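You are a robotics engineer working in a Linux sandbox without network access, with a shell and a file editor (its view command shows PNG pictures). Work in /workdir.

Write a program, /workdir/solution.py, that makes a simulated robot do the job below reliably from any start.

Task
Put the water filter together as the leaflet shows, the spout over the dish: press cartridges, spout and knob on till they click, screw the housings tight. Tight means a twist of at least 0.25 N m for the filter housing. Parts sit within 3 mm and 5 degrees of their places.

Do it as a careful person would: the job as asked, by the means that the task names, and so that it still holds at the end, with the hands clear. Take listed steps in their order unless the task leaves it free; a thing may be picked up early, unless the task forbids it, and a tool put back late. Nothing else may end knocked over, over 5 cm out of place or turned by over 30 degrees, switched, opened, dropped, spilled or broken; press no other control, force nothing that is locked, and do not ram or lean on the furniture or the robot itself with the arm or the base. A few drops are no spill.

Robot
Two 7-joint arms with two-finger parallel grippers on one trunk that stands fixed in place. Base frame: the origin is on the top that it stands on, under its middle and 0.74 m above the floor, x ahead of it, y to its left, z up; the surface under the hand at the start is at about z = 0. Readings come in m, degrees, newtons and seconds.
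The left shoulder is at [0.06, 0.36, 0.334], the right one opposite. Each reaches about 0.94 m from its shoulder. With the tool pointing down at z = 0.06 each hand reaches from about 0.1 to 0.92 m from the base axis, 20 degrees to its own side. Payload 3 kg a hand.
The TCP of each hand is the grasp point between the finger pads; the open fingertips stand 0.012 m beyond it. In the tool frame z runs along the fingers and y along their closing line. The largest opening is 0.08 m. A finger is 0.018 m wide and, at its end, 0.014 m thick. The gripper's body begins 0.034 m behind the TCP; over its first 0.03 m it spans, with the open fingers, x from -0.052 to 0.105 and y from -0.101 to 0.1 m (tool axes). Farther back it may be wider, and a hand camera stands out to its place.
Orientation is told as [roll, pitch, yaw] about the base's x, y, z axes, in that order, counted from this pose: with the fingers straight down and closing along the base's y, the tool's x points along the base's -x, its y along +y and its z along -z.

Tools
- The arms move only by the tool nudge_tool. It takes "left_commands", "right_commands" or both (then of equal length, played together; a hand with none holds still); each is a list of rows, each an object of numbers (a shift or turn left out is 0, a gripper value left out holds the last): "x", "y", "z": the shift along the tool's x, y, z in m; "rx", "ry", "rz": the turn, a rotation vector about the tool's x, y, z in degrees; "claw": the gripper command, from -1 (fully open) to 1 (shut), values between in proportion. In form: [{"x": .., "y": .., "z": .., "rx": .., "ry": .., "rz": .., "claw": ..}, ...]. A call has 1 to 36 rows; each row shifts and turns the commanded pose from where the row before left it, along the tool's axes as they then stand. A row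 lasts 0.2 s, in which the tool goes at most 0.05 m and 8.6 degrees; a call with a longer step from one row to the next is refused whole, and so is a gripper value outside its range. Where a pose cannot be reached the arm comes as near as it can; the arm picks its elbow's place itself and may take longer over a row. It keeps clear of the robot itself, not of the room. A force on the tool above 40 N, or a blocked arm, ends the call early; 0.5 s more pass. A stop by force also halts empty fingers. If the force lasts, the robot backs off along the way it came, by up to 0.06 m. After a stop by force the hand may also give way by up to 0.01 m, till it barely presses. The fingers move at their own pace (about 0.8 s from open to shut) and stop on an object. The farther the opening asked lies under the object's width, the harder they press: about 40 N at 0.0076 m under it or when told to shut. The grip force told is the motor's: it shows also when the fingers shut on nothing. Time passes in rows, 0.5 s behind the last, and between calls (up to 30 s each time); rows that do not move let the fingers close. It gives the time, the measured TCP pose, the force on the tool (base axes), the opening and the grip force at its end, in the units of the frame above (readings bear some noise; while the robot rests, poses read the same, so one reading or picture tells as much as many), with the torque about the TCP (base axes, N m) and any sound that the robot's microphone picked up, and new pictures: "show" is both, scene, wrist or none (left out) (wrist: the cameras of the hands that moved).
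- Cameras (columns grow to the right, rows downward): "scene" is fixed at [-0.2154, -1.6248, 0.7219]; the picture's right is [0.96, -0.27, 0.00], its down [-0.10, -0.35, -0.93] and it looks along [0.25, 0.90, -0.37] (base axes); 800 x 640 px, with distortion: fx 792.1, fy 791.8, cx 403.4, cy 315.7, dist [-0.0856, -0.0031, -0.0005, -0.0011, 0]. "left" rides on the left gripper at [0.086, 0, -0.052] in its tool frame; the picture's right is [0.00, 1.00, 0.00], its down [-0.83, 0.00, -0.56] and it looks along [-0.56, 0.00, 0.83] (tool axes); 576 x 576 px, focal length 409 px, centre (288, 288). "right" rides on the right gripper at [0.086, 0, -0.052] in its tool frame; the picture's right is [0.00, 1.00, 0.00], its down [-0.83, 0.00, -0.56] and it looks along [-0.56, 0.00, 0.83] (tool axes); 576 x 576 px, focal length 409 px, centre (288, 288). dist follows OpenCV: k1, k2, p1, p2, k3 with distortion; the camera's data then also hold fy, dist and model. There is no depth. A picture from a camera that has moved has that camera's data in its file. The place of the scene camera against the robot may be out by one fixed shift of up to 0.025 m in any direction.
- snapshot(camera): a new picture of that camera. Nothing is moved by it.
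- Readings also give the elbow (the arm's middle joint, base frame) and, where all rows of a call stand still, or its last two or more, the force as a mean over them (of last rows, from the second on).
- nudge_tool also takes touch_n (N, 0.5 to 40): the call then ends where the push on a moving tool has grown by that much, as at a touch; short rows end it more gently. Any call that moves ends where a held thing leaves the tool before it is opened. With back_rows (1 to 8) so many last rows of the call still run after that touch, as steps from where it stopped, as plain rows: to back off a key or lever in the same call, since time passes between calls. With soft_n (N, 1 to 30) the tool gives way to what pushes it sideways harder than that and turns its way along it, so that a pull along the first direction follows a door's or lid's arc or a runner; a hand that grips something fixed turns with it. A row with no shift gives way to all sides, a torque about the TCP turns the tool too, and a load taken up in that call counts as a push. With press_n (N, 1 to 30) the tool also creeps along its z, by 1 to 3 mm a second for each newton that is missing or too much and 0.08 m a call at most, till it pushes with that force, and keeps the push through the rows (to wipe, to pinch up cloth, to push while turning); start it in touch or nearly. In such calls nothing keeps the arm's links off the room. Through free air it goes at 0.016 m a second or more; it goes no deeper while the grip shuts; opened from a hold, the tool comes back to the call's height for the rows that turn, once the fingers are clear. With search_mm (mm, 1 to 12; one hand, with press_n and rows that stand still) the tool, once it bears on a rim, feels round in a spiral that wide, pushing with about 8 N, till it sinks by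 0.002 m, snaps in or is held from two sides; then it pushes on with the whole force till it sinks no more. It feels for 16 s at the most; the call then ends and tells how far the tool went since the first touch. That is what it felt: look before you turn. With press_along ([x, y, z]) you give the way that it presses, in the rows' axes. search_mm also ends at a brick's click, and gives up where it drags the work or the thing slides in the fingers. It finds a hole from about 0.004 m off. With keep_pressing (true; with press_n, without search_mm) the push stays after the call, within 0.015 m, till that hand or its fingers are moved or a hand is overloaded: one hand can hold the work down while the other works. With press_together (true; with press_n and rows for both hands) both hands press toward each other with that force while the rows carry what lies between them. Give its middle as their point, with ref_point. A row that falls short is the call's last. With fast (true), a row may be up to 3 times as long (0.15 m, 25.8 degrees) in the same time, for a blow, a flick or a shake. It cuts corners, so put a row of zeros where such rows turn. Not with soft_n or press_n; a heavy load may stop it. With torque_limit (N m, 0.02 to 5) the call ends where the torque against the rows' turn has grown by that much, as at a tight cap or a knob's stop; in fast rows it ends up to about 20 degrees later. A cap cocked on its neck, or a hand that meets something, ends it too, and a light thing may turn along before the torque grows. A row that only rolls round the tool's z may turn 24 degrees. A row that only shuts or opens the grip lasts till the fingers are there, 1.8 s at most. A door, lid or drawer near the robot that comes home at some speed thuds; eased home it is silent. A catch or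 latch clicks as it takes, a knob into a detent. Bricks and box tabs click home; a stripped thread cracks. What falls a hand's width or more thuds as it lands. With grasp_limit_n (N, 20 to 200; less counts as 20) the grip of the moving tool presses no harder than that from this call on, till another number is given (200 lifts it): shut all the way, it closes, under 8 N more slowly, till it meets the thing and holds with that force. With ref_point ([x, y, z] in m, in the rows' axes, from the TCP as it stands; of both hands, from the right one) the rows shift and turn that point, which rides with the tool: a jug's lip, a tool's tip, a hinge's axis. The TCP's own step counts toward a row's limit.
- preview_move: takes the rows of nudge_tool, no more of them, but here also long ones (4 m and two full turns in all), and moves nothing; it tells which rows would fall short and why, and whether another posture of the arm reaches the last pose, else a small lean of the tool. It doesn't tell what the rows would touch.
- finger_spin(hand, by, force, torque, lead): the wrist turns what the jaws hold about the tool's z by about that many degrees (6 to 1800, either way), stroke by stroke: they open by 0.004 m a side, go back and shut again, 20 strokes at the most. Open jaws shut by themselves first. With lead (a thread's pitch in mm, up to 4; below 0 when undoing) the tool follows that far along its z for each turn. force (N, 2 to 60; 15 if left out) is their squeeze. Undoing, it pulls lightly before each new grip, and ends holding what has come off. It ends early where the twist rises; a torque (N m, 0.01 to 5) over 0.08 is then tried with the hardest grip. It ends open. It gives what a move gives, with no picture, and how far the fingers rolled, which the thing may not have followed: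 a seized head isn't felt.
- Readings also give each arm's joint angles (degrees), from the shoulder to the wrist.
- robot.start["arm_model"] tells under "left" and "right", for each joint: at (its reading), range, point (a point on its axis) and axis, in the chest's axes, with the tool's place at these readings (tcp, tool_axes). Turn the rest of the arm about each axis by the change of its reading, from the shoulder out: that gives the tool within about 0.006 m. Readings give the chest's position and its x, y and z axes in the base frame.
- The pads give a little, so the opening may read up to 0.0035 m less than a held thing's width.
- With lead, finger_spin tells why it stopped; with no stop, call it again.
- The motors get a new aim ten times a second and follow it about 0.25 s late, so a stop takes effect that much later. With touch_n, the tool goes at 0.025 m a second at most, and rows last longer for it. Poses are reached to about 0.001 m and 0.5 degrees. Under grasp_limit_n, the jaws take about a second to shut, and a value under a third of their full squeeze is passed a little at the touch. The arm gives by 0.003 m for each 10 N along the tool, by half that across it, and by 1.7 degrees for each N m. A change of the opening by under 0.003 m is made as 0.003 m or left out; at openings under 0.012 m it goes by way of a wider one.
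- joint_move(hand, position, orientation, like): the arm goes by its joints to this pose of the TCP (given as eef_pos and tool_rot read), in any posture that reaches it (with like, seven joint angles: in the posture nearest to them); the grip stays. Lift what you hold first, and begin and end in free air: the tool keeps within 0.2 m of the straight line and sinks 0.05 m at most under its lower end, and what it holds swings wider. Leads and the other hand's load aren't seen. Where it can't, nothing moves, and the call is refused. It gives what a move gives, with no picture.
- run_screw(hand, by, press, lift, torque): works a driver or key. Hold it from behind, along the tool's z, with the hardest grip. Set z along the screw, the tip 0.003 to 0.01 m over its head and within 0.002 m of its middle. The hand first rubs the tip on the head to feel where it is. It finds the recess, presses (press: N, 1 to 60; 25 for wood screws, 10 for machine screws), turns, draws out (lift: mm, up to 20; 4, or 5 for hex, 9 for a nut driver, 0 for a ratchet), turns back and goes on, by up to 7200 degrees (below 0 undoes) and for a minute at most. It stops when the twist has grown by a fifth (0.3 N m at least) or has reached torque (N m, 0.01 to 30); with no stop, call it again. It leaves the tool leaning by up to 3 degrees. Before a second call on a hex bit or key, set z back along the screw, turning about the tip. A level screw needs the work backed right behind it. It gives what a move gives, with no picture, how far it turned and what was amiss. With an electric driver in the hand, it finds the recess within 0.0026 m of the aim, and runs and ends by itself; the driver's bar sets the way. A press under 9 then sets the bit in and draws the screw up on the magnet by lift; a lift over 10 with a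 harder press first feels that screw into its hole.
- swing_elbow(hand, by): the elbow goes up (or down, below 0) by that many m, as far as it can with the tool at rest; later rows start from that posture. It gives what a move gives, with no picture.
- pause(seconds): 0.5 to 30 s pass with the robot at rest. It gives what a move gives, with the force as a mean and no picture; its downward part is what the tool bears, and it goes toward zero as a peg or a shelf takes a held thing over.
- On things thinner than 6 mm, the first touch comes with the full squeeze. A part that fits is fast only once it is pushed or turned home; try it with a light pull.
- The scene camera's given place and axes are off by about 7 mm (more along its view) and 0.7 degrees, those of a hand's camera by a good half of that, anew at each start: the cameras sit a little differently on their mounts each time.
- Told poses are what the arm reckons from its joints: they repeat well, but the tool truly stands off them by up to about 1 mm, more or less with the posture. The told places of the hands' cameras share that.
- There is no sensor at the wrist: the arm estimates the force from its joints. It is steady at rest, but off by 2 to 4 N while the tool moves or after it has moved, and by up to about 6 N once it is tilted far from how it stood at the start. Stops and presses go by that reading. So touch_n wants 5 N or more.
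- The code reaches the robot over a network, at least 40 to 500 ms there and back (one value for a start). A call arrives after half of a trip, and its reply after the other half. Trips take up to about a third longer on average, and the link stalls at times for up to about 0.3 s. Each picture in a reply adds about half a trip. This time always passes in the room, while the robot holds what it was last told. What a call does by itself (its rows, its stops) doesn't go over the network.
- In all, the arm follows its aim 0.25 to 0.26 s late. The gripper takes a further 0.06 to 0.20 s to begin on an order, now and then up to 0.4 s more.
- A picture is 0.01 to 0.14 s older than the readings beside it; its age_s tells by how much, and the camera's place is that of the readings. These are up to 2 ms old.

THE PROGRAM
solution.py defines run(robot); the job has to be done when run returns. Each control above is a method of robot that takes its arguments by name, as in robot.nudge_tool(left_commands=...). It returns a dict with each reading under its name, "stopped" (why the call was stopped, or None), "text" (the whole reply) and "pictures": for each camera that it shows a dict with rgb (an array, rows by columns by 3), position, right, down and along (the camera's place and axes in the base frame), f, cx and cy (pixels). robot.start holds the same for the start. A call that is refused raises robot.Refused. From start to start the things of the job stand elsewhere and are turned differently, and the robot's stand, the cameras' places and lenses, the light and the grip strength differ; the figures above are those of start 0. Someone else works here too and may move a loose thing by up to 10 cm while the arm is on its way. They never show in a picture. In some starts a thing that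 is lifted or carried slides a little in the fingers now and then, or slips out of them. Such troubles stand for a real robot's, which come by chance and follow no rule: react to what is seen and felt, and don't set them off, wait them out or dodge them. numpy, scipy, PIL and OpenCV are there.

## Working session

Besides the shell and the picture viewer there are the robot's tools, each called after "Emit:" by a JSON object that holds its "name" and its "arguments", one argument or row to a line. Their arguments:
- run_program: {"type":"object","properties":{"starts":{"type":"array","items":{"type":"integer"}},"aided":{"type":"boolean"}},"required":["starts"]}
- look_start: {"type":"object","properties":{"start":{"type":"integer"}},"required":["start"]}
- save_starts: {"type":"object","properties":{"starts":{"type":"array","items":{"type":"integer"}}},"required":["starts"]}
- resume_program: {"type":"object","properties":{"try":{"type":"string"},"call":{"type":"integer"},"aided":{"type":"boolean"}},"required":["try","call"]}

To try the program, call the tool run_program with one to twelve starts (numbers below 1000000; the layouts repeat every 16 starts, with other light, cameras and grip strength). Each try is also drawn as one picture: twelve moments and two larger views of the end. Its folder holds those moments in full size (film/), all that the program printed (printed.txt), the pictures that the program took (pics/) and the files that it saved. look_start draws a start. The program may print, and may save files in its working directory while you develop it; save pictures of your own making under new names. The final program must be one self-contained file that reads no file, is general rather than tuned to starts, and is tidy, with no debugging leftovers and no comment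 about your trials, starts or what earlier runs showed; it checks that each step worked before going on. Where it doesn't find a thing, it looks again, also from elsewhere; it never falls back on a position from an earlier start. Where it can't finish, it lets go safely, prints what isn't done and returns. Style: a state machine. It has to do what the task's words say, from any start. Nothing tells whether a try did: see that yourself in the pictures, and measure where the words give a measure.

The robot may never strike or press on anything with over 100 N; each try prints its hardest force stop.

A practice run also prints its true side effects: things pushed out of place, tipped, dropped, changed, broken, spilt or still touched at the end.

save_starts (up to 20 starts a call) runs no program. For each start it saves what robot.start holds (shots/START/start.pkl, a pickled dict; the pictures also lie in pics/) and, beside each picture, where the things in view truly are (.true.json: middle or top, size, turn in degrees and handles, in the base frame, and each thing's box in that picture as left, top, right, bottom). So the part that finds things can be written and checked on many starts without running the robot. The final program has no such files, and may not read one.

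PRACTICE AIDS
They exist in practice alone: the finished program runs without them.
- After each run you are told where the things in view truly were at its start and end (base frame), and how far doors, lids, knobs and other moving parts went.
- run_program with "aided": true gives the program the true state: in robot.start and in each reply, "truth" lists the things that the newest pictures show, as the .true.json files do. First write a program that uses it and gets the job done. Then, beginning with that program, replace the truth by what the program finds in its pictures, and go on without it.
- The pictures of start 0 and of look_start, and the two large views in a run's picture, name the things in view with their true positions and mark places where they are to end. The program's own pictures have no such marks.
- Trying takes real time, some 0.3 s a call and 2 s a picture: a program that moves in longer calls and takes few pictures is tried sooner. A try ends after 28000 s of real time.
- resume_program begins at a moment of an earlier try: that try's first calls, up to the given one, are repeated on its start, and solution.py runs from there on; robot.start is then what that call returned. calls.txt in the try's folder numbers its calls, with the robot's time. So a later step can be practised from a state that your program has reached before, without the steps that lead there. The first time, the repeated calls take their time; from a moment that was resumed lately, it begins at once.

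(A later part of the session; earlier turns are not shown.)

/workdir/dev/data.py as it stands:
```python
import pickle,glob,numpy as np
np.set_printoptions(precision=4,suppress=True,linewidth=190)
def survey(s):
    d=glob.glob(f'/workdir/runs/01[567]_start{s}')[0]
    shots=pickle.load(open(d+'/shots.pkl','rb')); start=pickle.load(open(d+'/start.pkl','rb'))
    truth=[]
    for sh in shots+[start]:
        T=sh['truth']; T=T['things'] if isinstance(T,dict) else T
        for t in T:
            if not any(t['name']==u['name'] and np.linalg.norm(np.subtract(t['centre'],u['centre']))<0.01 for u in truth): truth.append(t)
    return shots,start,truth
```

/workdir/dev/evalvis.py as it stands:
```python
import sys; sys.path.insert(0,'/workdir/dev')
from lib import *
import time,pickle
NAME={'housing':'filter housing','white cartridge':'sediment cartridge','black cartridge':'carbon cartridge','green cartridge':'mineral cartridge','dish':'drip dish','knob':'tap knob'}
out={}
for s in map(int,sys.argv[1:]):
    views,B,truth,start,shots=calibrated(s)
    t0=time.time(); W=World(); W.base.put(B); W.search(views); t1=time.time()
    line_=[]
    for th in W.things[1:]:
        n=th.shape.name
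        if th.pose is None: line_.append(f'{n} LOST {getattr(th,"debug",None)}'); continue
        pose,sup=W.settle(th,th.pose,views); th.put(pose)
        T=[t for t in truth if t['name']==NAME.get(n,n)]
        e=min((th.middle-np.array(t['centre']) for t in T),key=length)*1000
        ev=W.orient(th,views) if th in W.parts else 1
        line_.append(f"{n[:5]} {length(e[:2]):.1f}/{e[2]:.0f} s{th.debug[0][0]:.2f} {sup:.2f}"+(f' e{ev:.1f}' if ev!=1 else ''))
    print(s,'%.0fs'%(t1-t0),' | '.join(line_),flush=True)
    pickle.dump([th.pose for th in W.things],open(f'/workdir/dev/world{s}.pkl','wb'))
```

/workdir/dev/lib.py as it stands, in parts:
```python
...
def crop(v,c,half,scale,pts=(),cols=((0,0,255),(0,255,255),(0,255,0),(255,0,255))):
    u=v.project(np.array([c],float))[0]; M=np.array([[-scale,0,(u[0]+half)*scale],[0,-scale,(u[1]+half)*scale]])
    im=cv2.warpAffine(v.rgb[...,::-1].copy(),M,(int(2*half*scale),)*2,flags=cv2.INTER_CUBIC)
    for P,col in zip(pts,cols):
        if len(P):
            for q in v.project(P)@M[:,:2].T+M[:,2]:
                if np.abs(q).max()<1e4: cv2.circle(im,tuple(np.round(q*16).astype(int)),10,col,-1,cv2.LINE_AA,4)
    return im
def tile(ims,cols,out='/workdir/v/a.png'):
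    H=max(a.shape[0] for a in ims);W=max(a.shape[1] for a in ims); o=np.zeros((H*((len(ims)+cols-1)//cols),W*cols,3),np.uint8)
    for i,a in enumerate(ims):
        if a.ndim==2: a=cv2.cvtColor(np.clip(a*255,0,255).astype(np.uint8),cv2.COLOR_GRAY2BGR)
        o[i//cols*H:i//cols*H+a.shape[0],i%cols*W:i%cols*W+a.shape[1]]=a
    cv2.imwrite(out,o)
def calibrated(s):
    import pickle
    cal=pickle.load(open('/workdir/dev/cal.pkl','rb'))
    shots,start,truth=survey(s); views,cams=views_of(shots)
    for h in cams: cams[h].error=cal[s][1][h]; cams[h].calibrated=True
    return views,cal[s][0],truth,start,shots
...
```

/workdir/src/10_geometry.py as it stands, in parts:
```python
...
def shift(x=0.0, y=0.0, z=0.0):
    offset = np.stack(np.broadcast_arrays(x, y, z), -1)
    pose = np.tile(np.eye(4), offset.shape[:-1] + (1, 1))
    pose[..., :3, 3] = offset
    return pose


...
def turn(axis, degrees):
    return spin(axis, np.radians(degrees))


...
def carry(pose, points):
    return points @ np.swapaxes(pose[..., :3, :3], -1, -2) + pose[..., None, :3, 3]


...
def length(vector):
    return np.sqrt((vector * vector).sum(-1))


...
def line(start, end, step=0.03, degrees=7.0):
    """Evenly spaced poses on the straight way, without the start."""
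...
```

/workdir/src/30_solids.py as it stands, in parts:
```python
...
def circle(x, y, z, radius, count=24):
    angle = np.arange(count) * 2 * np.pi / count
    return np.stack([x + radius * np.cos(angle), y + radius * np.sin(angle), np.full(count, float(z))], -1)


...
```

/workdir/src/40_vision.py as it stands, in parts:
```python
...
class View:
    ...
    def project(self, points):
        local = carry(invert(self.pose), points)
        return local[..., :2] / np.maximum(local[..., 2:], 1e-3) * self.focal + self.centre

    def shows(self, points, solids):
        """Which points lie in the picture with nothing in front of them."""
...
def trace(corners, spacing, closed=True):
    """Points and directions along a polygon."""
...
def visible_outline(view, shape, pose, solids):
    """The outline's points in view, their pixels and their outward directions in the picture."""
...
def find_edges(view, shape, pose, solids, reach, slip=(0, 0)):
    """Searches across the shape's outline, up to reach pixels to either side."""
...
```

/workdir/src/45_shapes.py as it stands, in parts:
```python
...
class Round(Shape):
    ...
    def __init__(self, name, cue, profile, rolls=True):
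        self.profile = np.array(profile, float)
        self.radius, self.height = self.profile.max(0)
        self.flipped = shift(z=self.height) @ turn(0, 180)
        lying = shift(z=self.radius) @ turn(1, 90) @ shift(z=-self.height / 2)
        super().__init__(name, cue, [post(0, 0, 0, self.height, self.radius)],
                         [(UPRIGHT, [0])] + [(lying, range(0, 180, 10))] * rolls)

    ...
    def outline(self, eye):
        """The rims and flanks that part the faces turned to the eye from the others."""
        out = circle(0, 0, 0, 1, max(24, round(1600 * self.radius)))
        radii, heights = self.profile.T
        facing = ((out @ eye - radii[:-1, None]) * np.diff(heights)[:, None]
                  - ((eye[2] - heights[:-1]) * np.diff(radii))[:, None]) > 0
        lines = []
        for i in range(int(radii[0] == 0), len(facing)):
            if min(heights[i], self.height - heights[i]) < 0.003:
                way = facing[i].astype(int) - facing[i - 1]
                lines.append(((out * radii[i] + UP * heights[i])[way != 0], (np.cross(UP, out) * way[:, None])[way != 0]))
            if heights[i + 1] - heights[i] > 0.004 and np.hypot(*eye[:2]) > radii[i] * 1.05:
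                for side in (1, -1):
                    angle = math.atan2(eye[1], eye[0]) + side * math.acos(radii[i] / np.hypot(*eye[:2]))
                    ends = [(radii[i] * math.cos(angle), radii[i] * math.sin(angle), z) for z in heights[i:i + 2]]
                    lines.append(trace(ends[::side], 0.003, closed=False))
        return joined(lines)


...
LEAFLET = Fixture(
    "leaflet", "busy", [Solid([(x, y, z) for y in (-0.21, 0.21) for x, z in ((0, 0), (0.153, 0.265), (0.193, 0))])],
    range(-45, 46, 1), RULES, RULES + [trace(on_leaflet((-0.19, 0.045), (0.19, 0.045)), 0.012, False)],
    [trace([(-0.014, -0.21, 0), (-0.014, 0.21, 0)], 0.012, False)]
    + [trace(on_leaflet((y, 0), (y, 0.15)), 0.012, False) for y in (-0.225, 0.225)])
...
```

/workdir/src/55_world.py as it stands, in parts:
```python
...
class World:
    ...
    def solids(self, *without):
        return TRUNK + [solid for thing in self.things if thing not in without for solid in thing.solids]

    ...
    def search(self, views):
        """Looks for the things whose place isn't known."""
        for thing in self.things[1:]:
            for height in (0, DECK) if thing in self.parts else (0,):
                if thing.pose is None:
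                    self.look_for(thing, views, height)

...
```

```bash
cd /workdir; sed -i 's/self.radius, self.height = self.profile.max(0)$/self.radius, self.height = self.profile.max(0).tolist()/' src/45_shapes.py
cat > dev/ev.sh <<'E'
cd /workdir
(OMP_NUM_THREADS=1 python3 dev/evalvis.py 16 17 18 19 20 21 22 23 > /tmp/a.txt 2>&1 & OMP_NUM_THREADS=1 python3 dev/evalvis.py 24 25 26 27 28 29 30 31 > /tmp/b.txt 2>&1; wait); cat /tmp/a.txt /tmp/b.txt
E
bash dev/ev.sh
```

```text
16 12s leaflet LOST [(np.float32(0.46), np.float32(0.35)), (np.float32(0.36), np.float32(0.32)), (np.float32(0.34), np.float32(0.28))] | spout 1.7/0 s0.98 0.89 | seal ring LOST [(np.float32(0.98), np.float32(0.22)), (np.float32(0.96), np.float32(0.24)), (np.float32(0.95), np.float32(0.24))] | seal ring LOST [(np.float32(0.98), np.float32(0.22)), (np.float32(0.96), np.float32(0.24)), (np.float32(0.95), np.float32(0.24))] | seal ring LOST [(np.float32(0.98), np.float32(0.22)), (np.float32(0.96), np.float32(0.24)), (np.float32(0.95), np.float32(0.24))] | housing LOST [(np.float32(0.85), np.float32(0.01)), (np.float32(0.79), np.float32(0.11)), (np.float32(0.76), np.float32(0.01)), (np.float32(0.6), np.float32(0.01))] | housing LOST [(np.float32(0.85), np.float32(0.01)), (np.float32(0.79), np.float32(0.11)), (np.float32(0.76), np.float32(0.01)), (np.float32(0.6), np.float32(0.01))] | housing LOST [(np.float32(0.85), np.float32(0.01)), (np.float32(0.79), np.float32(0.11)), (np.float32(0.76), np.float32(0.01)), (np.float32(0.6), np.float32(0.01))] | knob LOST [(np.float32(0.68), np.float32(0.0)), (np.float32(0.6), np.float32(0.0))] | white cartridge LOST [(np.float32(0.61), np.float32(0.03)), (np.float32(0.58), np.float32(0.09)), (np.float32(0.58), np.float32(0.13)), (np.float32(0.39), np.float32(0.04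))] | black cartridge LOST [(np.float32(0.36), np.float32(0.12)), (np.float32(0.35), np.float32(0.18)), (np.float32(0.35), np.float32(0.26)), (np.float32(0.34), np.float32(0.3))] | green cartridge LOST [(np.float32(0.99), np.float32(0.0))] | dish 2.6/1 s0.80 0.43 e1.2 | spout 1.6/0 s0.55 0.60
17 13s leaflet LOST [(np.float32(0.44), np.float32(0.37)), (np.float32(0.36), np.float32(0.29)), (np.float32(0.35), np.float32(0.3))] | spout 0.3/0 s0.91 0.96 | seal ring LOST [(np.float32(0.97), np.float32(0.23)), (np.float32(0.96), np.float32(0.25)), (np.float32(0.93), np.float32(0.27))] | seal ring LOST [(np.float32(0.97), np.float32(0.23)), (np.float32(0.96), np.float32(0.25)), (np.float32(0.93), np.float32(0.27))] | seal ring LOST [(np.float32(0.97), np.float32(0.23)), (np.float32(0.96), np.float32(0.25)), (np.float32(0.93), np.float32(0.27))] | housing LOST [(np.float32(0.87), np.float32(0.06)), (np.float32(0.81), np.float32(0.0)), (np.float32(0.81), np.float32(0.1))] | housing LOST [(np.float32(0.87), np.float32(0.06)), (np.float32(0.81), np.float32(0.0)), (np.float32(0.81), np.float32(0.1))] | housing LOST [(np.float32(0.87), np.float32(0.06)), (np.float32(0.81), np.float32(0.0)), (np.float32(0.81), np.float32(0.1))] | knob LOST [(np.float32(0.99), np.float32(0.0)), (np.float32(0.97), np.float32(0.0))] | white cartridge LOST [(np.float32(0.67), np.float32(0.05)), (np.float32(0.63), np.float32(0.04)), (np.float32(0.62), np.float32(0.12)), (np.float32(0.43), np.float32(0.14))] | black cartridge LOST [(np.float32(0.49), np.float32(0.26)), (np.float32(0.4), np.float32(0.05)), (np.float32(0.35), np.float32(0.28)), (np.float32(0.34), np.float32(0.07))] | green cartridge LOST [(np.float32(0.39), np.float32(0.0)), (np.float32(0.39), np.float32(0.0)), (np.float32(0.36), np.float32(0.0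)), (np.float32(0.34), np.float32(0.0))] | dish 2.1/-0 s0.84 0.41 e3.1 | spout 2.5/-6 s0.68 0.55
18 16s leafl 9.9/-0 s0.44 0.43 | spout 1.2/0 s0.98 0.89 | seal ring LOST [(np.float32(0.98), np.float32(0.25)), (np.float32(0.95), np.float32(0.25)), (np.float32(0.93), np.float32(0.22))] | seal ring LOST [(np.float32(0.98), np.float32(0.25)), (np.float32(0.95), np.float32(0.25)), (np.float32(0.93), np.float32(0.22))] | seal ring LOST [(np.float32(0.98), np.float32(0.25)), (np.float32(0.95), np.float32(0.25)), (np.float32(0.93), np.float32(0.22))] | housing LOST [(np.float32(0.43), np.float32(0.02)), (np.float32(0.41), np.float32(0.03)), (np.float32(0.37), np.float32(0.01)), (np.float32(0.36), np.float32(0.01))] | housing LOST [(np.float32(0.43), np.float32(0.02)), (np.float32(0.41), np.float32(0.03)), (np.float32(0.37), np.float32(0.01)), (np.float32(0.36), np.float32(0.01))] | housing LOST [(np.float32(0.43), np.float32(0.02)), (np.float32(0.41), np.float32(0.03)), (np.float32(0.37), np.float32(0.01)), (np.float32(0.36), np.float32(0.01))] | knob LOST [(np.float32(0.72), np.float32(0.02)), (np.float32(0.6), np.float32(0.04)), (np.float32(0.51), np.float32(0.02))] | white cartridge LOST [(np.float32(0.66), np.float32(0.09)), (np.float32(0.64), np.float32(0.21)), (np.float32(0.63), np.float32(0.03)), (np.float32(0.44), np.float32(0.04))] | black cartridge LOST [(np.float32(0.76), np.float32(0.12)), (np.float32(0.6), np.float32(0.09)), (np.float32(0.55), np.float32(0.13))] | green cartridge LOST [(np.float32(0.8), np.float32(0.0))] | dish LOST [(np.float32(0.64), np.float32(0.26)), (np.float32(0.63), np.float32(0.22)), (np.float32(0.63), np.float32(0.2)), (np.float32(0.52), np.float32(0.23))] | spout 1.9/-0 s0.73 0.48
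19 16s leafl 10.5/-1 s0.46 0.43 | spout 0.8/0 s0.98 0.96 | seal ring LOST [(np.float32(0.98), np.float32(0.26)), (np.float32(0.97), np.float32(0.22)), (np.float32(0.95), np.float32(0.25))] | seal ring LOST [(np.float32(0.98), np.float32(0.26)), (np.float32(0.97), np.float32(0.22)), (np.float32(0.95), np.float32(0.25))] | seal ring LOST [(np.float32(0.98), np.float32(0.26)), (np.float32(0.97), np.float32(0.22)), (np.float32(0.95), np.float32(0.25))] | housing LOST [(np.float32(0.8), np.float32(0.08)), (np.float32(0.75), np.float32(0.08)), (np.float32(0.75), np.float32(0.08))] | housing LOST [(np.float32(0.8), np.float32(0.08)), (np.float32(0.75), np.float32(0.08)), (np.float32(0.75), np.float32(0.08))] | housing LOST [(np.float32(0.8), np.float32(0.08)), (np.float32(0.75), np.float32(0.08)), (np.float32(0.75), np.float32(0.08))] | knob LOST [(np.float32(0.32), np.float32(0.13))] | white cartridge LOST [(np.float32(0.64), np.float32(0.24)), (np.float32(0.61), np.float32(0.04)), (np.float32(0.59), np.float32(0.04)), (np.float32(0.4), np.float32(0.07))] | black cartridge LOST [(np.float32(0.46), np.float32(0.1)), (np.float32(0.46), np.float32(0.28)), (np.float32(0.44), np.float32(0.11)), (np.float32(0.44), np.float32(0.08))] | green cartridge LOST [(np.float32(0.54), np.float32(0.01)), (np.float32(0.51), np.float32(0.01)), (np.float32(0.41), np.float32(0.0)), (np.float32(0.33), np.float32(0.08))] | dish LOST [(np.float32(0.65), np.float32(0.25)), (np.float32(0.65), np.float32(0.19)), (np.float32(0.64), np.float32(0.33)), (np.float32(0.5), np.float32(0.16))] | spout LOST [(np.float32(0.62), np.float32(0.26)), (np.float32(0.54), np.float32(0.24)), (np.float32(0.53), np.float32(0.22)), (np.float32(0.53), np.float32(0.23))]
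20 13s leafl 8.6/-1 s0.44 0.42 | spout 0.3/0 s0.97 0.87 | seal ring LOST [(np.float32(0.98), np.float32(0.22)), (np.float32(0.95), np.float32(0.24)), (np.float32(0.94), np.float32(0.26))] | seal ring LOST [(np.float32(0.98), np.float32(0.22)), (np.float32(0.95), np.float32(0.24)), (np.float32(0.94), np.float32(0.26))] | seal ring LOST [(np.float32(0.98), np.float32(0.22)), (np.float32(0.95), np.float32(0.24)), (np.float32(0.94), np.float32(0.26))] | housing LOST [(np.float32(0.88), np.float32(0.09)), (np.float32(0.83), np.float32(0.09)), (np.float32(0.8), np.float32(0.01))] | housing LOST [(np.float32(0.88), np.float32(0.09)), (np.float32(0.83), np.float32(0.09)), (np.float32(0.8), np.float32(0.01))] | housing LOST [(np.float32(0.88), np.float32(0.09)), (np.float32(0.83), np.float32(0.09)), (np.float32(0.8), np.float32(0.01))] | knob LOST [(np.float32(0.65), np.float32(0.0)), (np.float32(0.56), np.float32(0.0))] | white cartridge LOST [(np.float32(0.6), np.float32(0.06)), (np.float32(0.59), np.float32(0.02)), (np.float32(0.57), np.float32(0.05)), (np.float32(0.38), np.float32(0.02))] | black cartridge LOST [(np.float32(0.46), np.float32(0.26)), (np.float32(0.42), np.float32(0.31)), (np.float32(0.36), np.float32(0.15)), (np.float32(0.33), np.float32(0.14))] | green cartridge LOST [(np.float32(0.95), np.float32(0.0))] | dish 1.5/-0 s0.83 0.44 e3.3 | spout 1.0/-1 s0.87 0.55
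21 17s leaflet LOST [(np.float32(0.43), np.float32(0.33)), (np.float32(0.34), np.float32(0.24)), (np.float32(0.32), np.float32(0.34))] | spout 1.0/0 s0.98 0.95 | seal ring LOST [(np.float32(0.94), np.float32(0.19)), (np.float32(0.91), np.float32(0.24)), (np.float32(0.79), np.float32(0.26))] | seal ring LOST [(np.float32(0.94), np.float32(0.19)), (np.float32(0.91), np.float32(0.24)), (np.float32(0.79), np.float32(0.26))] | seal ring LOST [(np.float32(0.94), np.float32(0.19)), (np.float32(0.91), np.float32(0.24)), (np.float32(0.79), np.float32(0.26))] | housing LOST [(np.float32(0.38), np.float32(0.02)), (np.float32(0.38), np.float32(0.07)), (np.float32(0.32), np.float32(0.05)), (np.float32(0.31), np.float32(0.1))] | housing LOST [(np.float32(0.38), np.float32(0.02)), (np.float32(0.38), np.float32(0.07)), (np.float32(0.32), np.float32(0.05)), (np.float32(0.31), np.float32(0.1))] | housing LOST [(np.float32(0.38), np.float32(0.02)), (np.float32(0.38), np.float32(0.07)), (np.float32(0.32), np.float32(0.05)), (np.float32(0.31), np.float32(0.1))] | knob LOST [(np.float32(0.61), np.float32(0.07)), (np.float32(0.6), np.float32(0.01)), (np.float32(0.49), np.float32(0.03)), (np.float32(0.47), np.float32(0.07))] | white cartridge LOST [(np.float32(0.64), np.float32(0.03)), (np.float32(0.64), np.float32(0.03)), (np.float32(0.6), np.float32(0.06)), (np.float32(0.45), np.float32(0.1))] | black cartridge LOST [(np.float32(0.37), np.float32(0.12)), (np.float32(0.37), np.float32(0.12)), (np.float32(0.36), np.float32(0.31)), (np.float32(0.32), np.float32(0.21))] | green cartridge LOST [(np.float32(0.95), np.float32(0.0))] | dish LOST [(np.float32(0.65), np.float32(0.31)), (np.float32(0.64), np.float32(0.31)), (np.float32(0.58), np.float32(0.37)), (np.float32(0.55), np.float32(0.19))] | spout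 LOST [(np.float32(0.57), np.float32(0.22)), (np.float32(0.56), np.float32(0.22)), (np.float32(0.56), np.float32(0.19)), (np.float32(0.56), np.float32(0.19))]
22 13s leaflet LOST [(np.float32(0.45), np.float32(0.36)), (np.float32(0.34), np.float32(0.29)), (np.float32(0.32), np.float32(0.32))] | spout 0.1/0 s0.97 0.94 | seal ring LOST [(np.float32(0.98), np.float32(0.26)), (np.float32(0.95), np.float32(0.26)), (np.float32(0.86), np.float32(0.23))] | seal ring LOST [(np.float32(0.98), np.float32(0.26)), (np.float32(0.95), np.float32(0.26)), (np.float32(0.86), np.float32(0.23))] | seal ring LOST [(np.float32(0.98), np.float32(0.26)), (np.float32(0.95), np.float32(0.26)), (np.float32(0.86), np.float32(0.23))] | housing LOST [(np.float32(0.83), np.float32(0.12)), (np.float32(0.76), np.float32(0.02)), (np.float32(0.75), np.float32(0.06))] | housing LOST [(np.float32(0.83), np.float32(0.12)), (np.float32(0.76), np.float32(0.02)), (np.float32(0.75), np.float32(0.06))] | housing LOST [(np.float32(0.83), np.float32(0.12)), (np.float32(0.76), np.float32(0.02)), (np.float32(0.75), np.float32(0.06))] | knob LOST [(np.float32(0.63), np.float32(0.01)), (np.float32(0.53), np.float32(0.0))] | white cartridge LOST [(np.float32(0.64), np.float32(0.05)), (np.float32(0.61), np.float32(0.06)), (np.float32(0.58), np.float32(0.19)), (np.float32(0.41), np.float32(0.15))] | black cartridge LOST [(np.float32(0.39), np.float32(0.29)), (np.float32(0.37), np.float32(0.29)), (np.float32(0.35), np.float32(0.09)), (np.float32(0.3), np.float32(0.08))] | green cartridge LOST [(np.float32(0.99), np.float32(0.0))] | dish 1.2/-6 s0.88 0.46 e4.6 | spout 1.9/-1 s0.84 0.60
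23 16s leafl 7.2/-0 s0.44 0.48 | spout 1.7/0 s0.94 0.89 | seal ring LOST [(np.float32(0.98), np.float32(0.24)), (np.float32(0.95), np.float32(0.23)), (np.float32(0.95), np.float32(0.21))] | seal ring LOST [(np.float32(0.98), np.float32(0.24)), (np.float32(0.95), np.float32(0.23)), (np.float32(0.95), np.float32(0.21))] | seal ring LOST [(np.float32(0.98), np.float32(0.24)), (np.float32(0.95), np.float32(0.23)), (np.float32(0.95), np.float32(0.21))] | housing LOST [(np.float32(0.55), np.float32(0.03)), (np.float32(0.48), np.float32(0.14)), (np.float32(0.45), np.float32(0.11)), (np.float32(0.36), np.float32(0.0))] | housing LOST [(np.float32(0.55), np.float32(0.03)), (np.float32(0.48), np.float32(0.14)), (np.float32(0.45), np.float32(0.11)), (np.float32(0.36), np.float32(0.0))] | housing LOST [(np.float32(0.55), np.float32(0.03)), (np.float32(0.48), np.float32(0.14)), (np.float32(0.45), np.float32(0.11)), (np.float32(0.36), np.float32(0.0))] | knob LOST [(np.float32(0.72), np.float32(0.0)), (np.float32(0.63), np.float32(0.0)), (np.float32(0.63), np.float32(0.03)), (np.float32(0.62), np.float32(0.04))] | white cartridge LOST [(np.float32(0.65), np.float32(0.03)), (np.float32(0.61), np.float32(0.07)), (np.float32(0.61), np.float32(0.03)), (np.float32(0.43), np.float32(0.09))] | black cartridge LOST [(np.float32(0.46), np.float32(0.32)), (np.float32(0.42), np.float32(0.33)), (np.float32(0.41), np.float32(0.12)), (np.float32(0.4), np.float32(0.13))] | green cartridge LOST [(np.float32(0.95), np.float32(0.0))] | dish 4.9/10 s0.81 0.42 e1.7 | spout 3.2/-6 s0.62 0.43
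24 12s leafl 10.0/-1 s0.45 0.45 | spout 0.2/0 s0.96 0.80 | seal ring LOST [(np.float32(0.97), np.float32(0.24)), (np.float32(0.96), np.float32(0.23)), (np.float32(0.9), np.float32(0.25))] | seal ring LOST [(np.float32(0.97), np.float32(0.24)), (np.float32(0.96), np.float32(0.23)), (np.float32(0.9), np.float32(0.25))] | seal ring LOST [(np.float32(0.97), np.float32(0.24)), (np.float32(0.96), np.float32(0.23)), (np.float32(0.9), np.float32(0.25))] | housing LOST [(np.float32(0.9), np.float32(0.0)), (np.float32(0.9), np.float32(0.0)), (np.float32(0.7), np.float32(0.15))] | housing LOST [(np.float32(0.9), np.float32(0.0)), (np.float32(0.9), np.float32(0.0)), (np.float32(0.7), np.float32(0.15))] | housing LOST [(np.float32(0.9), np.float32(0.0)), (np.float32(0.9), np.float32(0.0)), (np.float32(0.7), np.float32(0.15))] | knob LOST [(np.float32(0.81), np.float32(0.01)), (np.float32(0.76), np.float32(0.0))] | white cartridge LOST [(np.float32(0.73), np.float32(0.04)), (np.float32(0.63), np.float32(0.23)), (np.float32(0.54), np.float32(0.07))] | black cartridge LOST [(np.float32(0.64), np.float32(0.15)), (np.float32(0.45), np.float32(0.07)), (np.float32(0.45), np.float32(0.07)), (np.float32(0.4), np.float32(0.36))] | green cartridge LOST [(np.float32(0.97), np.float32(0.0))] | dish 2.3/-3 s0.82 0.53 e2.4 | spout 0.5/-1 s0.79 0.51
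25 14s leafl 10.7/-1 s0.44 0.43 | spout 0.2/0 s0.98 0.98 | seal ring LOST [(np.float32(0.95), np.float32(0.25)), (np.float32(0.95), np.float32(0.25))] | seal ring LOST [(np.float32(0.95), np.float32(0.25)), (np.float32(0.95), np.float32(0.25))] | seal ring LOST [(np.float32(0.95), np.float32(0.25)), (np.float32(0.95), np.float32(0.25))] | housing LOST [(np.float32(0.5), np.float32(0.08)), (np.float32(0.35), np.float32(0.02)), (np.float32(0.33), np.float32(0.02)), (np.float32(0.31), np.float32(0.05))] | housing LOST [(np.float32(0.5), np.float32(0.08)), (np.float32(0.35), np.float32(0.02)), (np.float32(0.33), np.float32(0.02)), (np.float32(0.31), np.float32(0.05))] | housing LOST [(np.float32(0.5), np.float32(0.08)), (np.float32(0.35), np.float32(0.02)), (np.float32(0.33), np.float32(0.02)), (np.float32(0.31), np.float32(0.05))] | knob LOST [(np.float32(0.79), np.float32(0.01)), (np.float32(0.69), np.float32(0.0)), (np.float32(0.59), np.float32(0.14))] | white cartridge LOST [(np.float32(0.62), np.float32(0.04)), (np.float32(0.62), np.float32(0.25)), (np.float32(0.55), np.float32(0.07)), (np.float32(0.39), np.float32(0.01))] | black cartridge LOST [(np.float32(0.44), np.float32(0.29)), (np.float32(0.39), np.float32(0.07)), (np.float32(0.39), np.float32(0.27)), (np.float32(0.33), np.float32(0.13))] | green cartridge LOST [(np.float32(0.95), np.float32(0.0))] | dish 1.1/-2 s0.86 0.49 e3.5 | spout 2.9/-6 s0.90 0.59
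26 16s leaflet LOST [(np.float32(0.51), np.float32(0.4)), (np.float32(0.44), np.float32(0.27)), (np.float32(0.41), np.float32(0.3))] | spout 0.7/0 s0.99 0.99 | seal ring LOST [(np.float32(0.97), np.float32(0.25)), (np.float32(0.95), np.float32(0.28)), (np.float32(0.94), np.float32(0.25))] | seal ring LOST [(np.float32(0.97), np.float32(0.25)), (np.float32(0.95), np.float32(0.28)), (np.float32(0.94), np.float32(0.25))] | seal ring LOST [(np.float32(0.97), np.float32(0.25)), (np.float32(0.95), np.float32(0.28)), (np.float32(0.94), np.float32(0.25))] | housing LOST [(np.float32(0.5), np.float32(0.02)), (np.float32(0.42), np.float32(0.03)), (np.float32(0.35), np.float32(0.02)), (np.float32(0.34), np.float32(0.01))] | housing LOST [(np.float32(0.5), np.float32(0.02)), (np.float32(0.42), np.float32(0.03)), (np.float32(0.35), np.float32(0.02)), (np.float32(0.34), np.float32(0.01))] | housing LOST [(np.float32(0.5), np.float32(0.02)), (np.float32(0.42), np.float32(0.03)), (np.float32(0.35), np.float32(0.02)), (np.float32(0.34), np.float32(0.01))] | knob LOST [(np.float32(0.83), np.float32(0.0)), (np.float32(0.81), np.float32(0.01)), (np.float32(0.8), np.float32(0.0)), (np.float32(0.77), np.float32(0.0))] | white cartridge LOST [(np.float32(0.64), np.float32(0.01)), (np.float32(0.62), np.float32(0.05)), (np.float32(0.61), np.float32(0.04)), (np.float32(0.45), np.float32(0.15))] | black cartridge LOST [(np.float32(0.47), np.float32(0.32)), (np.float32(0.39), np.float32(0.12)), (np.float32(0.38), np.float32(0.26)), (np.float32(0.35), np.float32(0.1))] | green cartridge LOST [(np.float32(0.48), np.float32(0.02)), (np.float32(0.48), np.float32(0.0)), (np.float32(0.41), np.float32(0.01)), (np.float32(0.39), np.float32(0.0))] | dish 0.5/-0 s0.92 0.66 e5.6 | spout 4.0/-1 s0.85 0.42
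27 14s leafl 4.0/-0 s0.50 0.50 | spout 0.8/0 s0.98 0.78 | seal ring LOST [(np.float32(0.97), np.float32(0.25)), (np.float32(0.95), np.float32(0.25)), (np.float32(0.94), np.float32(0.26))] | seal ring LOST [(np.float32(0.97), np.float32(0.25)), (np.float32(0.95), np.float32(0.25)), (np.float32(0.94), np.float32(0.26))] | seal ring LOST [(np.float32(0.97), np.float32(0.25)), (np.float32(0.95), np.float32(0.25)), (np.float32(0.94), np.float32(0.26))] | housing LOST [(np.float32(0.41), np.float32(0.13))] | housing LOST [(np.float32(0.41), np.float32(0.13))] | housing LOST [(np.float32(0.41), np.float32(0.13))] | knob LOST [(np.float32(0.61), np.float32(0.04)), (np.float32(0.55), np.float32(0.0)), (np.float32(0.51), np.float32(0.04)), (np.float32(0.44), np.float32(0.16))] | white cartridge LOST [(np.float32(0.72), np.float32(0.13)), (np.float32(0.6), np.float32(0.1)), (np.float32(0.57), np.float32(0.1))] | black cartridge LOST [(np.float32(0.48), np.float32(0.29)), (np.float32(0.45), np.float32(0.2)), (np.float32(0.42), np.float32(0.28)), (np.float32(0.41), np.float32(0.32))] | green cartridge LOST [(np.float32(0.65), np.float32(0.0)), (np.float32(0.48), np.float32(0.0)), (np.float32(0.43), np.float32(0.0))] | dish 1.1/-2 s0.83 0.48 e3.6 | spout 1.6/-1 s0.80 0.45
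28 14s leaflet LOST [(np.float32(0.46), np.float32(0.34)), (np.float32(0.34), np.float32(0.26)), (np.float32(0.33), np.float32(0.39))] | spout 1.0/0 s0.98 0.91 | seal ring LOST [(np.float32(0.98), np.float32(0.24)), (np.float32(0.97), np.float32(0.25)), (np.float32(0.86), np.float32(0.23))] | seal ring LOST [(np.float32(0.98), np.float32(0.24)), (np.float32(0.97), np.float32(0.25)), (np.float32(0.86), np.float32(0.23))] | seal ring LOST [(np.float32(0.98), np.float32(0.24)), (np.float32(0.97), np.float32(0.25)), (np.float32(0.86), np.float32(0.23))] | housing LOST [(np.float32(0.87), np.float32(0.12)), (np.float32(0.84), np.float32(0.13)), (np.float32(0.81), np.float32(0.13))] | housing LOST [(np.float32(0.87), np.float32(0.12)), (np.float32(0.84), np.float32(0.13)), (np.float32(0.81), np.float32(0.13))] | housing LOST [(np.float32(0.87), np.float32(0.12)), (np.float32(0.84), np.float32(0.13)), (np.float32(0.81), np.float32(0.13))] | knob LOST [(np.float32(0.97), np.float32(0.0)), (np.float32(0.93), np.float32(0.0))] | white cartridge LOST [(np.float32(0.63), np.float32(0.24)), (np.float32(0.62), np.float32(0.1)), (np.float32(0.58), np.float32(0.11)), (np.float32(0.41), np.float32(0.11))] | black cartridge LOST [(np.float32(0.4), np.float32(0.18)), (np.float32(0.37), np.float32(0.28)), (np.float32(0.36), np.float32(0.07)), (np.float32(0.34), np.float32(0.14))] | green cartridge LOST [(np.float32(0.36), np.float32(0.03))] | dish 1.9/-1 s0.82 0.51 e3.3 | spout 1.1/0 s0.56 0.64
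29 14s leafl 10.1/-1 s0.48 0.41 | spout 0.7/0 s0.81 0.76 | seal ring LOST [(np.float32(0.98), np.float32(0.26)), (np.float32(0.97), np.float32(0.27)), (np.float32(0.96), np.float32(0.25))] | seal ring LOST [(np.float32(0.98), np.float32(0.26)), (np.float32(0.97), np.float32(0.27)), (np.float32(0.96), np.float32(0.25))] | seal ring LOST [(np.float32(0.98), np.float32(0.26)), (np.float32(0.97), np.float32(0.27)), (np.float32(0.96), np.float32(0.25))] | housing LOST [(np.float32(0.79), np.float32(0.03)), (np.float32(0.78), np.float32(0.01)), (np.float32(0.77), np.float32(0.01))] | housing LOST [(np.float32(0.79), np.float32(0.03)), (np.float32(0.78), np.float32(0.01)), (np.float32(0.77), np.float32(0.01))] | housing LOST [(np.float32(0.79), np.float32(0.03)), (np.float32(0.78), np.float32(0.01)), (np.float32(0.77), np.float32(0.01))] | knob LOST [(np.float32(0.61), np.float32(0.08)), (np.float32(0.55), np.float32(0.01)), (np.float32(0.53), np.float32(0.05)), (np.float32(0.41), np.float32(0.07))] | white cartridge LOST [(np.float32(0.64), np.float32(0.06)), (np.float32(0.63), np.float32(0.02)), (np.float32(0.61), np.float32(0.07)), (np.float32(0.43), np.float32(0.25))] | black cartridge LOST [(np.float32(0.4), np.float32(0.26)), (np.float32(0.38), np.float32(0.31)), (np.float32(0.38), np.float32(0.11)), (np.float32(0.37), np.float32(0.1))] | green cartridge LOST [(np.float32(0.96), np.float32(0.0))] | dish LOST [(np.float32(0.65), np.float32(0.24)), (np.float32(0.64), np.float32(0.26)), (np.float32(0.58), np.float32(0.28)), (np.float32(0.56), np.float32(0.19))] | spout 610.6/60 s0.74 0.35
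30 17s leafl 1.3/-1 s0.51 0.66 | spout 1.1/0 s0.98 0.92 | seal ring LOST [(np.float32(0.98), np.float32(0.23)), (np.float32(0.95), np.float32(0.2)), (np.float32(0.92), np.float32(0.25))] | seal ring LOST [(np.float32(0.98), np.float32(0.23)), (np.float32(0.95), np.float32(0.2)), (np.float32(0.92), np.float32(0.25))] | seal ring LOST [(np.float32(0.98), np.float32(0.23)), (np.float32(0.95), np.float32(0.2)), (np.float32(0.92), np.float32(0.25))] | housing LOST [(np.float32(0.42), np.float32(0.01)), (np.float32(0.37), np.float32(0.0)), (np.float32(0.37), np.float32(0.0)), (np.float32(0.32), np.float32(0.01))] | housing LOST [(np.float32(0.42), np.float32(0.01)), (np.float32(0.37), np.float32(0.0)), (np.float32(0.37), np.float32(0.0)), (np.float32(0.32), np.float32(0.01))] | housing LOST [(np.float32(0.42), np.float32(0.01)), (np.float32(0.37), np.float32(0.0)), (np.float32(0.37), np.float32(0.0)), (np.float32(0.32), np.float32(0.01))] | knob LOST [(np.float32(0.76), np.float32(0.01)), (np.float32(0.64), np.float32(0.16))] | white cartridge LOST [(np.float32(0.64), np.float32(0.02)), (np.float32(0.61), np.float32(0.03)), (np.float32(0.61), np.float32(0.14)), (np.float32(0.42), np.float32(0.14))] | black cartridge LOST [(np.float32(0.43), np.float32(0.31)), (np.float32(0.42), np.float32(0.24)), (np.float32(0.4), np.float32(0.32)), (np.float32(0.39), np.float32(0.07))] | green cartridge LOST [(np.float32(0.8), np.float32(0.0))] | dish 2.6/-2 s0.87 0.47 e1.1 | spout LOST [(np.float32(0.75), np.float32(0.24)), (np.float32(0.7), np.float32(0.2)), (np.float32(0.68), np.float32(0.23)), (np.float32(0.6), np.float32(0.3))]
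31 14s leafl 5.6/-1 s0.45 0.59 | spout 0.3/0 s0.97 0.88 | seal ring LOST [(np.float32(0.98), np.float32(0.23)), (np.float32(0.98), np.float32(0.23)), (np.float32(0.74), np.float32(0.18))] | seal ring LOST [(np.float32(0.98), np.float32(0.23)), (np.float32(0.98), np.float32(0.23)), (np.float32(0.74), np.float32(0.18))] | seal ring LOST [(np.float32(0.98), np.float32(0.23)), (np.float32(0.98), np.float32(0.23)), (np.float32(0.74), np.float32(0.18))] | housing LOST [(np.float32(0.91), np.float32(0.09)), (np.float32(0.78), np.float32(0.08)), (np.float32(0.73), np.float32(0.07))] | housing LOST [(np.float32(0.91), np.float32(0.09)), (np.float32(0.78), np.float32(0.08)), (np.float32(0.73), np.float32(0.07))] | housing LOST [(np.float32(0.91), np.float32(0.09)), (np.float32(0.78), np.float32(0.08)), (np.float32(0.73), np.float32(0.07))] | knob LOST [(np.float32(0.71), np.float32(0.0)), (np.float32(0.66), np.float32(0.0))] | white cartridge LOST [(np.float32(0.64), np.float32(0.02)), (np.float32(0.6), np.float32(0.03)), (np.float32(0.6), np.float32(0.02)), (np.float32(0.42), np.float32(0.06))] | black cartridge LOST [(np.float32(0.56), np.float32(0.26)), (np.float32(0.47), np.float32(0.29)), (np.float32(0.46), np.float32(0.27)), (np.float32(0.45), np.float32(0.21))] | green cartridge LOST [(np.float32(0.97), np.float32(0.0))] | dish LOST [(np.float32(0.66), np.float32(0.28)), (np.float32(0.63), np.float32(0.18)), (np.float32(0.63), np.float32(0.33)), (np.float32(0.54), np.float32(0.26))] | spout 0.6/-1 s0.82 0.59
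```

```bash
cd /workdir; python3 - <<'E'
p='/workdir/src/45_shapes.py'; s=open(p).read()
s=s.replace("way = facing[i].astype(int) - facing[i - 1]","way = facing[i - 1].astype(int) - facing[i]")
s=s.replace("lines.append(trace(ends[::side], 0.003, closed=False))","lines.append(trace(ends[::-side], 0.003, closed=False))")
open(p,'w').write(s)
p='/workdir/dev/evalvis.py'; s=open(p).read()
s=s.replace('''f'{n} LOST {getattr(th,"debug",None)}\'''','''f'{n} LOST\'''')
open(p,'w').write(s)
E
python3 - <<'E'
import sys; sys.path.insert(0,'/workdir/dev')
from lib import *
views,B,truth,start,shots=calibrated(22)
W=World(); W.base.put(B); W.search(views)
ims=[]
for th in W.things[1:]:
    if th.pose is None: print(th.shape.name,'lost'); continue
    c=th.middle if th.shape is not LEAFLET else carry(th.pose,np.array([[0,0.18,0]]))[0]
    v=min(views,key=lambda v: abs(length(v.project(c[None])[0]-288)-120) if v.shows(c[None],[])[0] else 1e4)
    P,px,nr=visible_outline(v,th.shape,th.pose,W.solids(th))
    e=find_edges(v,th.shape,th.pose,W.solids(th),2)
    ok=(e.found>0.5)&(np.abs(e.offsets)<1.2)
    print(th.shape.name,round(float(ok.mean()),2),np.round(np.median(e.offsets),2),end=' | ')
    ims.append(crop(v,c,66,2.4,[P[~ok],P[ok]],cols=((0,0,255),(0,255,0))))
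tile(ims,5)
E
```

```text
leaflet lost
spout rest 1.0 -0.13 | seal ring 0.96 -0.19 | seal ring 0.94 0.02 | seal ring 0.78 -0.1 | housing 0.97 -0.04 | housing 1.0 -0.05 | housing 0.95 0.15 | knob 0.72 -0.22 | white cartridge 1.0 -0.1 | black cartridge 1.0 -0.0 | green cartridge 0.98 -0.12 | dish 0.37 -1.82 | spout 0.48 0.6 | 
```

View /workdir/v/a.png

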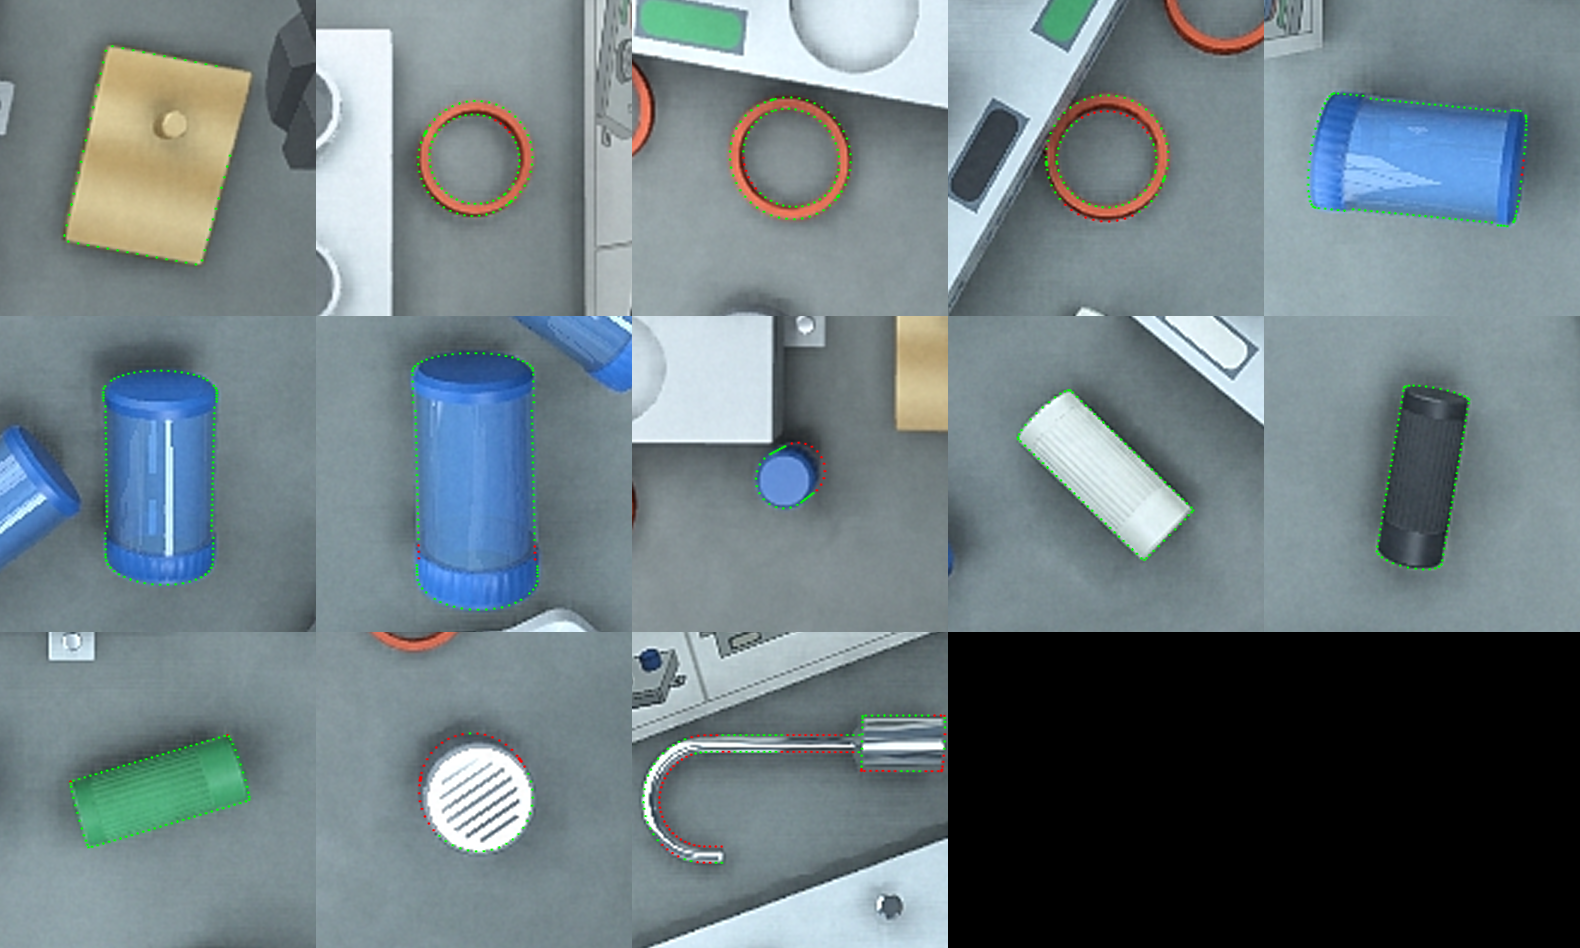

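```bash
cd /workdir; python3 - <<'E'
import cv2,glob,numpy as np
def c(f,x,y,h,s=400): 
    a=cv2.imread(f)[::-1,::-1]; return cv2.resize(a[y-h:y+h,x-h:x+h],(s,s),interpolation=cv2.INTER_CUBIC)
f=lambda r,n: glob.glob(f'runs/{r}_start2/pics/{n}*.png')[0]
ims=[c(f('005','052'),275,285,80),c(f('005','037'),270,280,170),c(f('005','046'),275,285,60),c(glob.glob('runs/01[23]_start2/pics/219*.png')[0],288,170,160)]
cv2.imwrite('v/a.png',np.hstack(ims))
E
```

```text
(no output)
```

View /workdir/v/a.png

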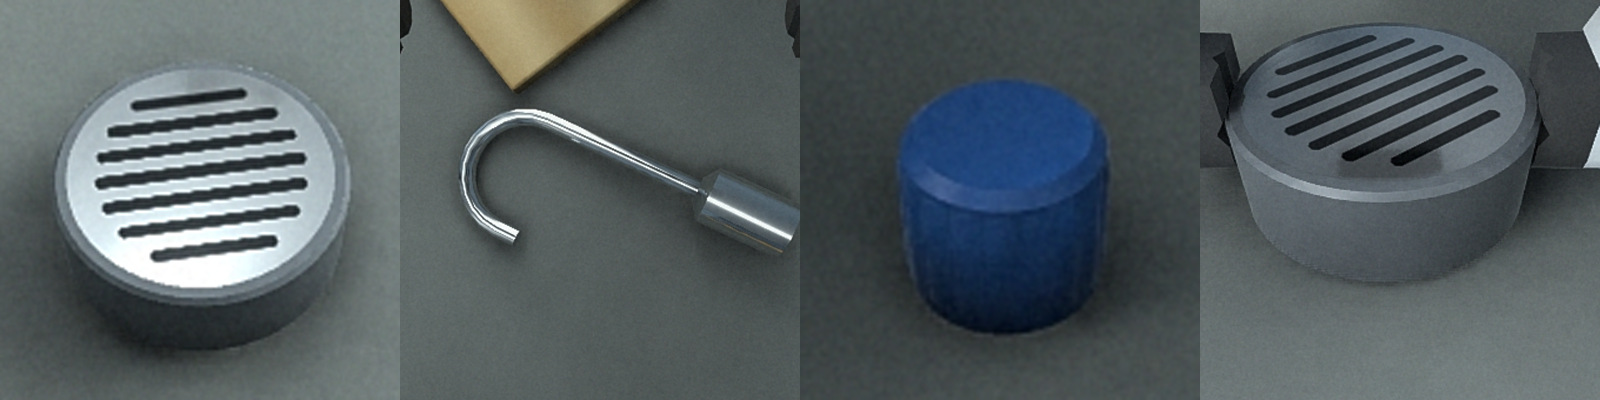

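```bash
cd /workdir; python3 - <<'E'
import sys; sys.path.insert(0,'/workdir/dev')
from lib import *
from scipy.optimize import minimize
ims=[]
for s in (22,27,25):
    views,B,truth,start,shots=calibrated(s)
    t=[t for t in truth if t['name']=='drip dish'][0]; c=np.array(t['centre'])+[0,0,0.01]
    v=min(views,key=lambda v: length(v.project(c[None])[0]-288) if v.shows(c[None],[])[0] else 1e4)
    u,w=np.meshgrid(np.arange(-0.03,0.03,0.00015),np.arange(-0.03,0.03,0.00015))
    def rect(a):
        P=carry(shift(*c)@turn(2,a),np.stack([u,w,0*u],-1).reshape(-1,3)); q=v.project(P).reshape(u.shape+(2,)).astype(np.float32)
        return cv2.remap(v.rgb[...,::-1].copy(),q[...,0],q[...,1],cv2.INTER_CUBIC)
    a=max(range(180),key=lambda a: rect(a)[100:300,130:270].mean((1,2)).std())
    im=rect(a); prof=im[:,170:230].mean((1,2))
    mins=[i for i in range(50,350) if prof[i]==prof[i-12:i+13].min()]
    print(t['yaw'],a,np.round((np.array(mins)-200)*0.15,1))
    for k in range(-30,31,5): cv2.line(im,(200+int(k/0.15),0),(200+int(k/0.15),8),(0,255,255))
    cv2.circle(im,(200,200),int(25/0.15),(0,255,0)); cv2.circle(im,(200,200),int(21.5/0.15),(0,0,255))
    ims.append(im)
tile(ims,3)
E
```

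```text
104.0 104 [-21.  -17.1 -11.2  -5.6   0.2   6.   11.7  17.4  21.8]
-94.0 86 [-17.6 -11.8  -6.   -0.3   5.6  11.2  17.1]
-4.0 174 [-17.6 -11.8  -6.1  -0.4   5.4  11.2  17. ]
```

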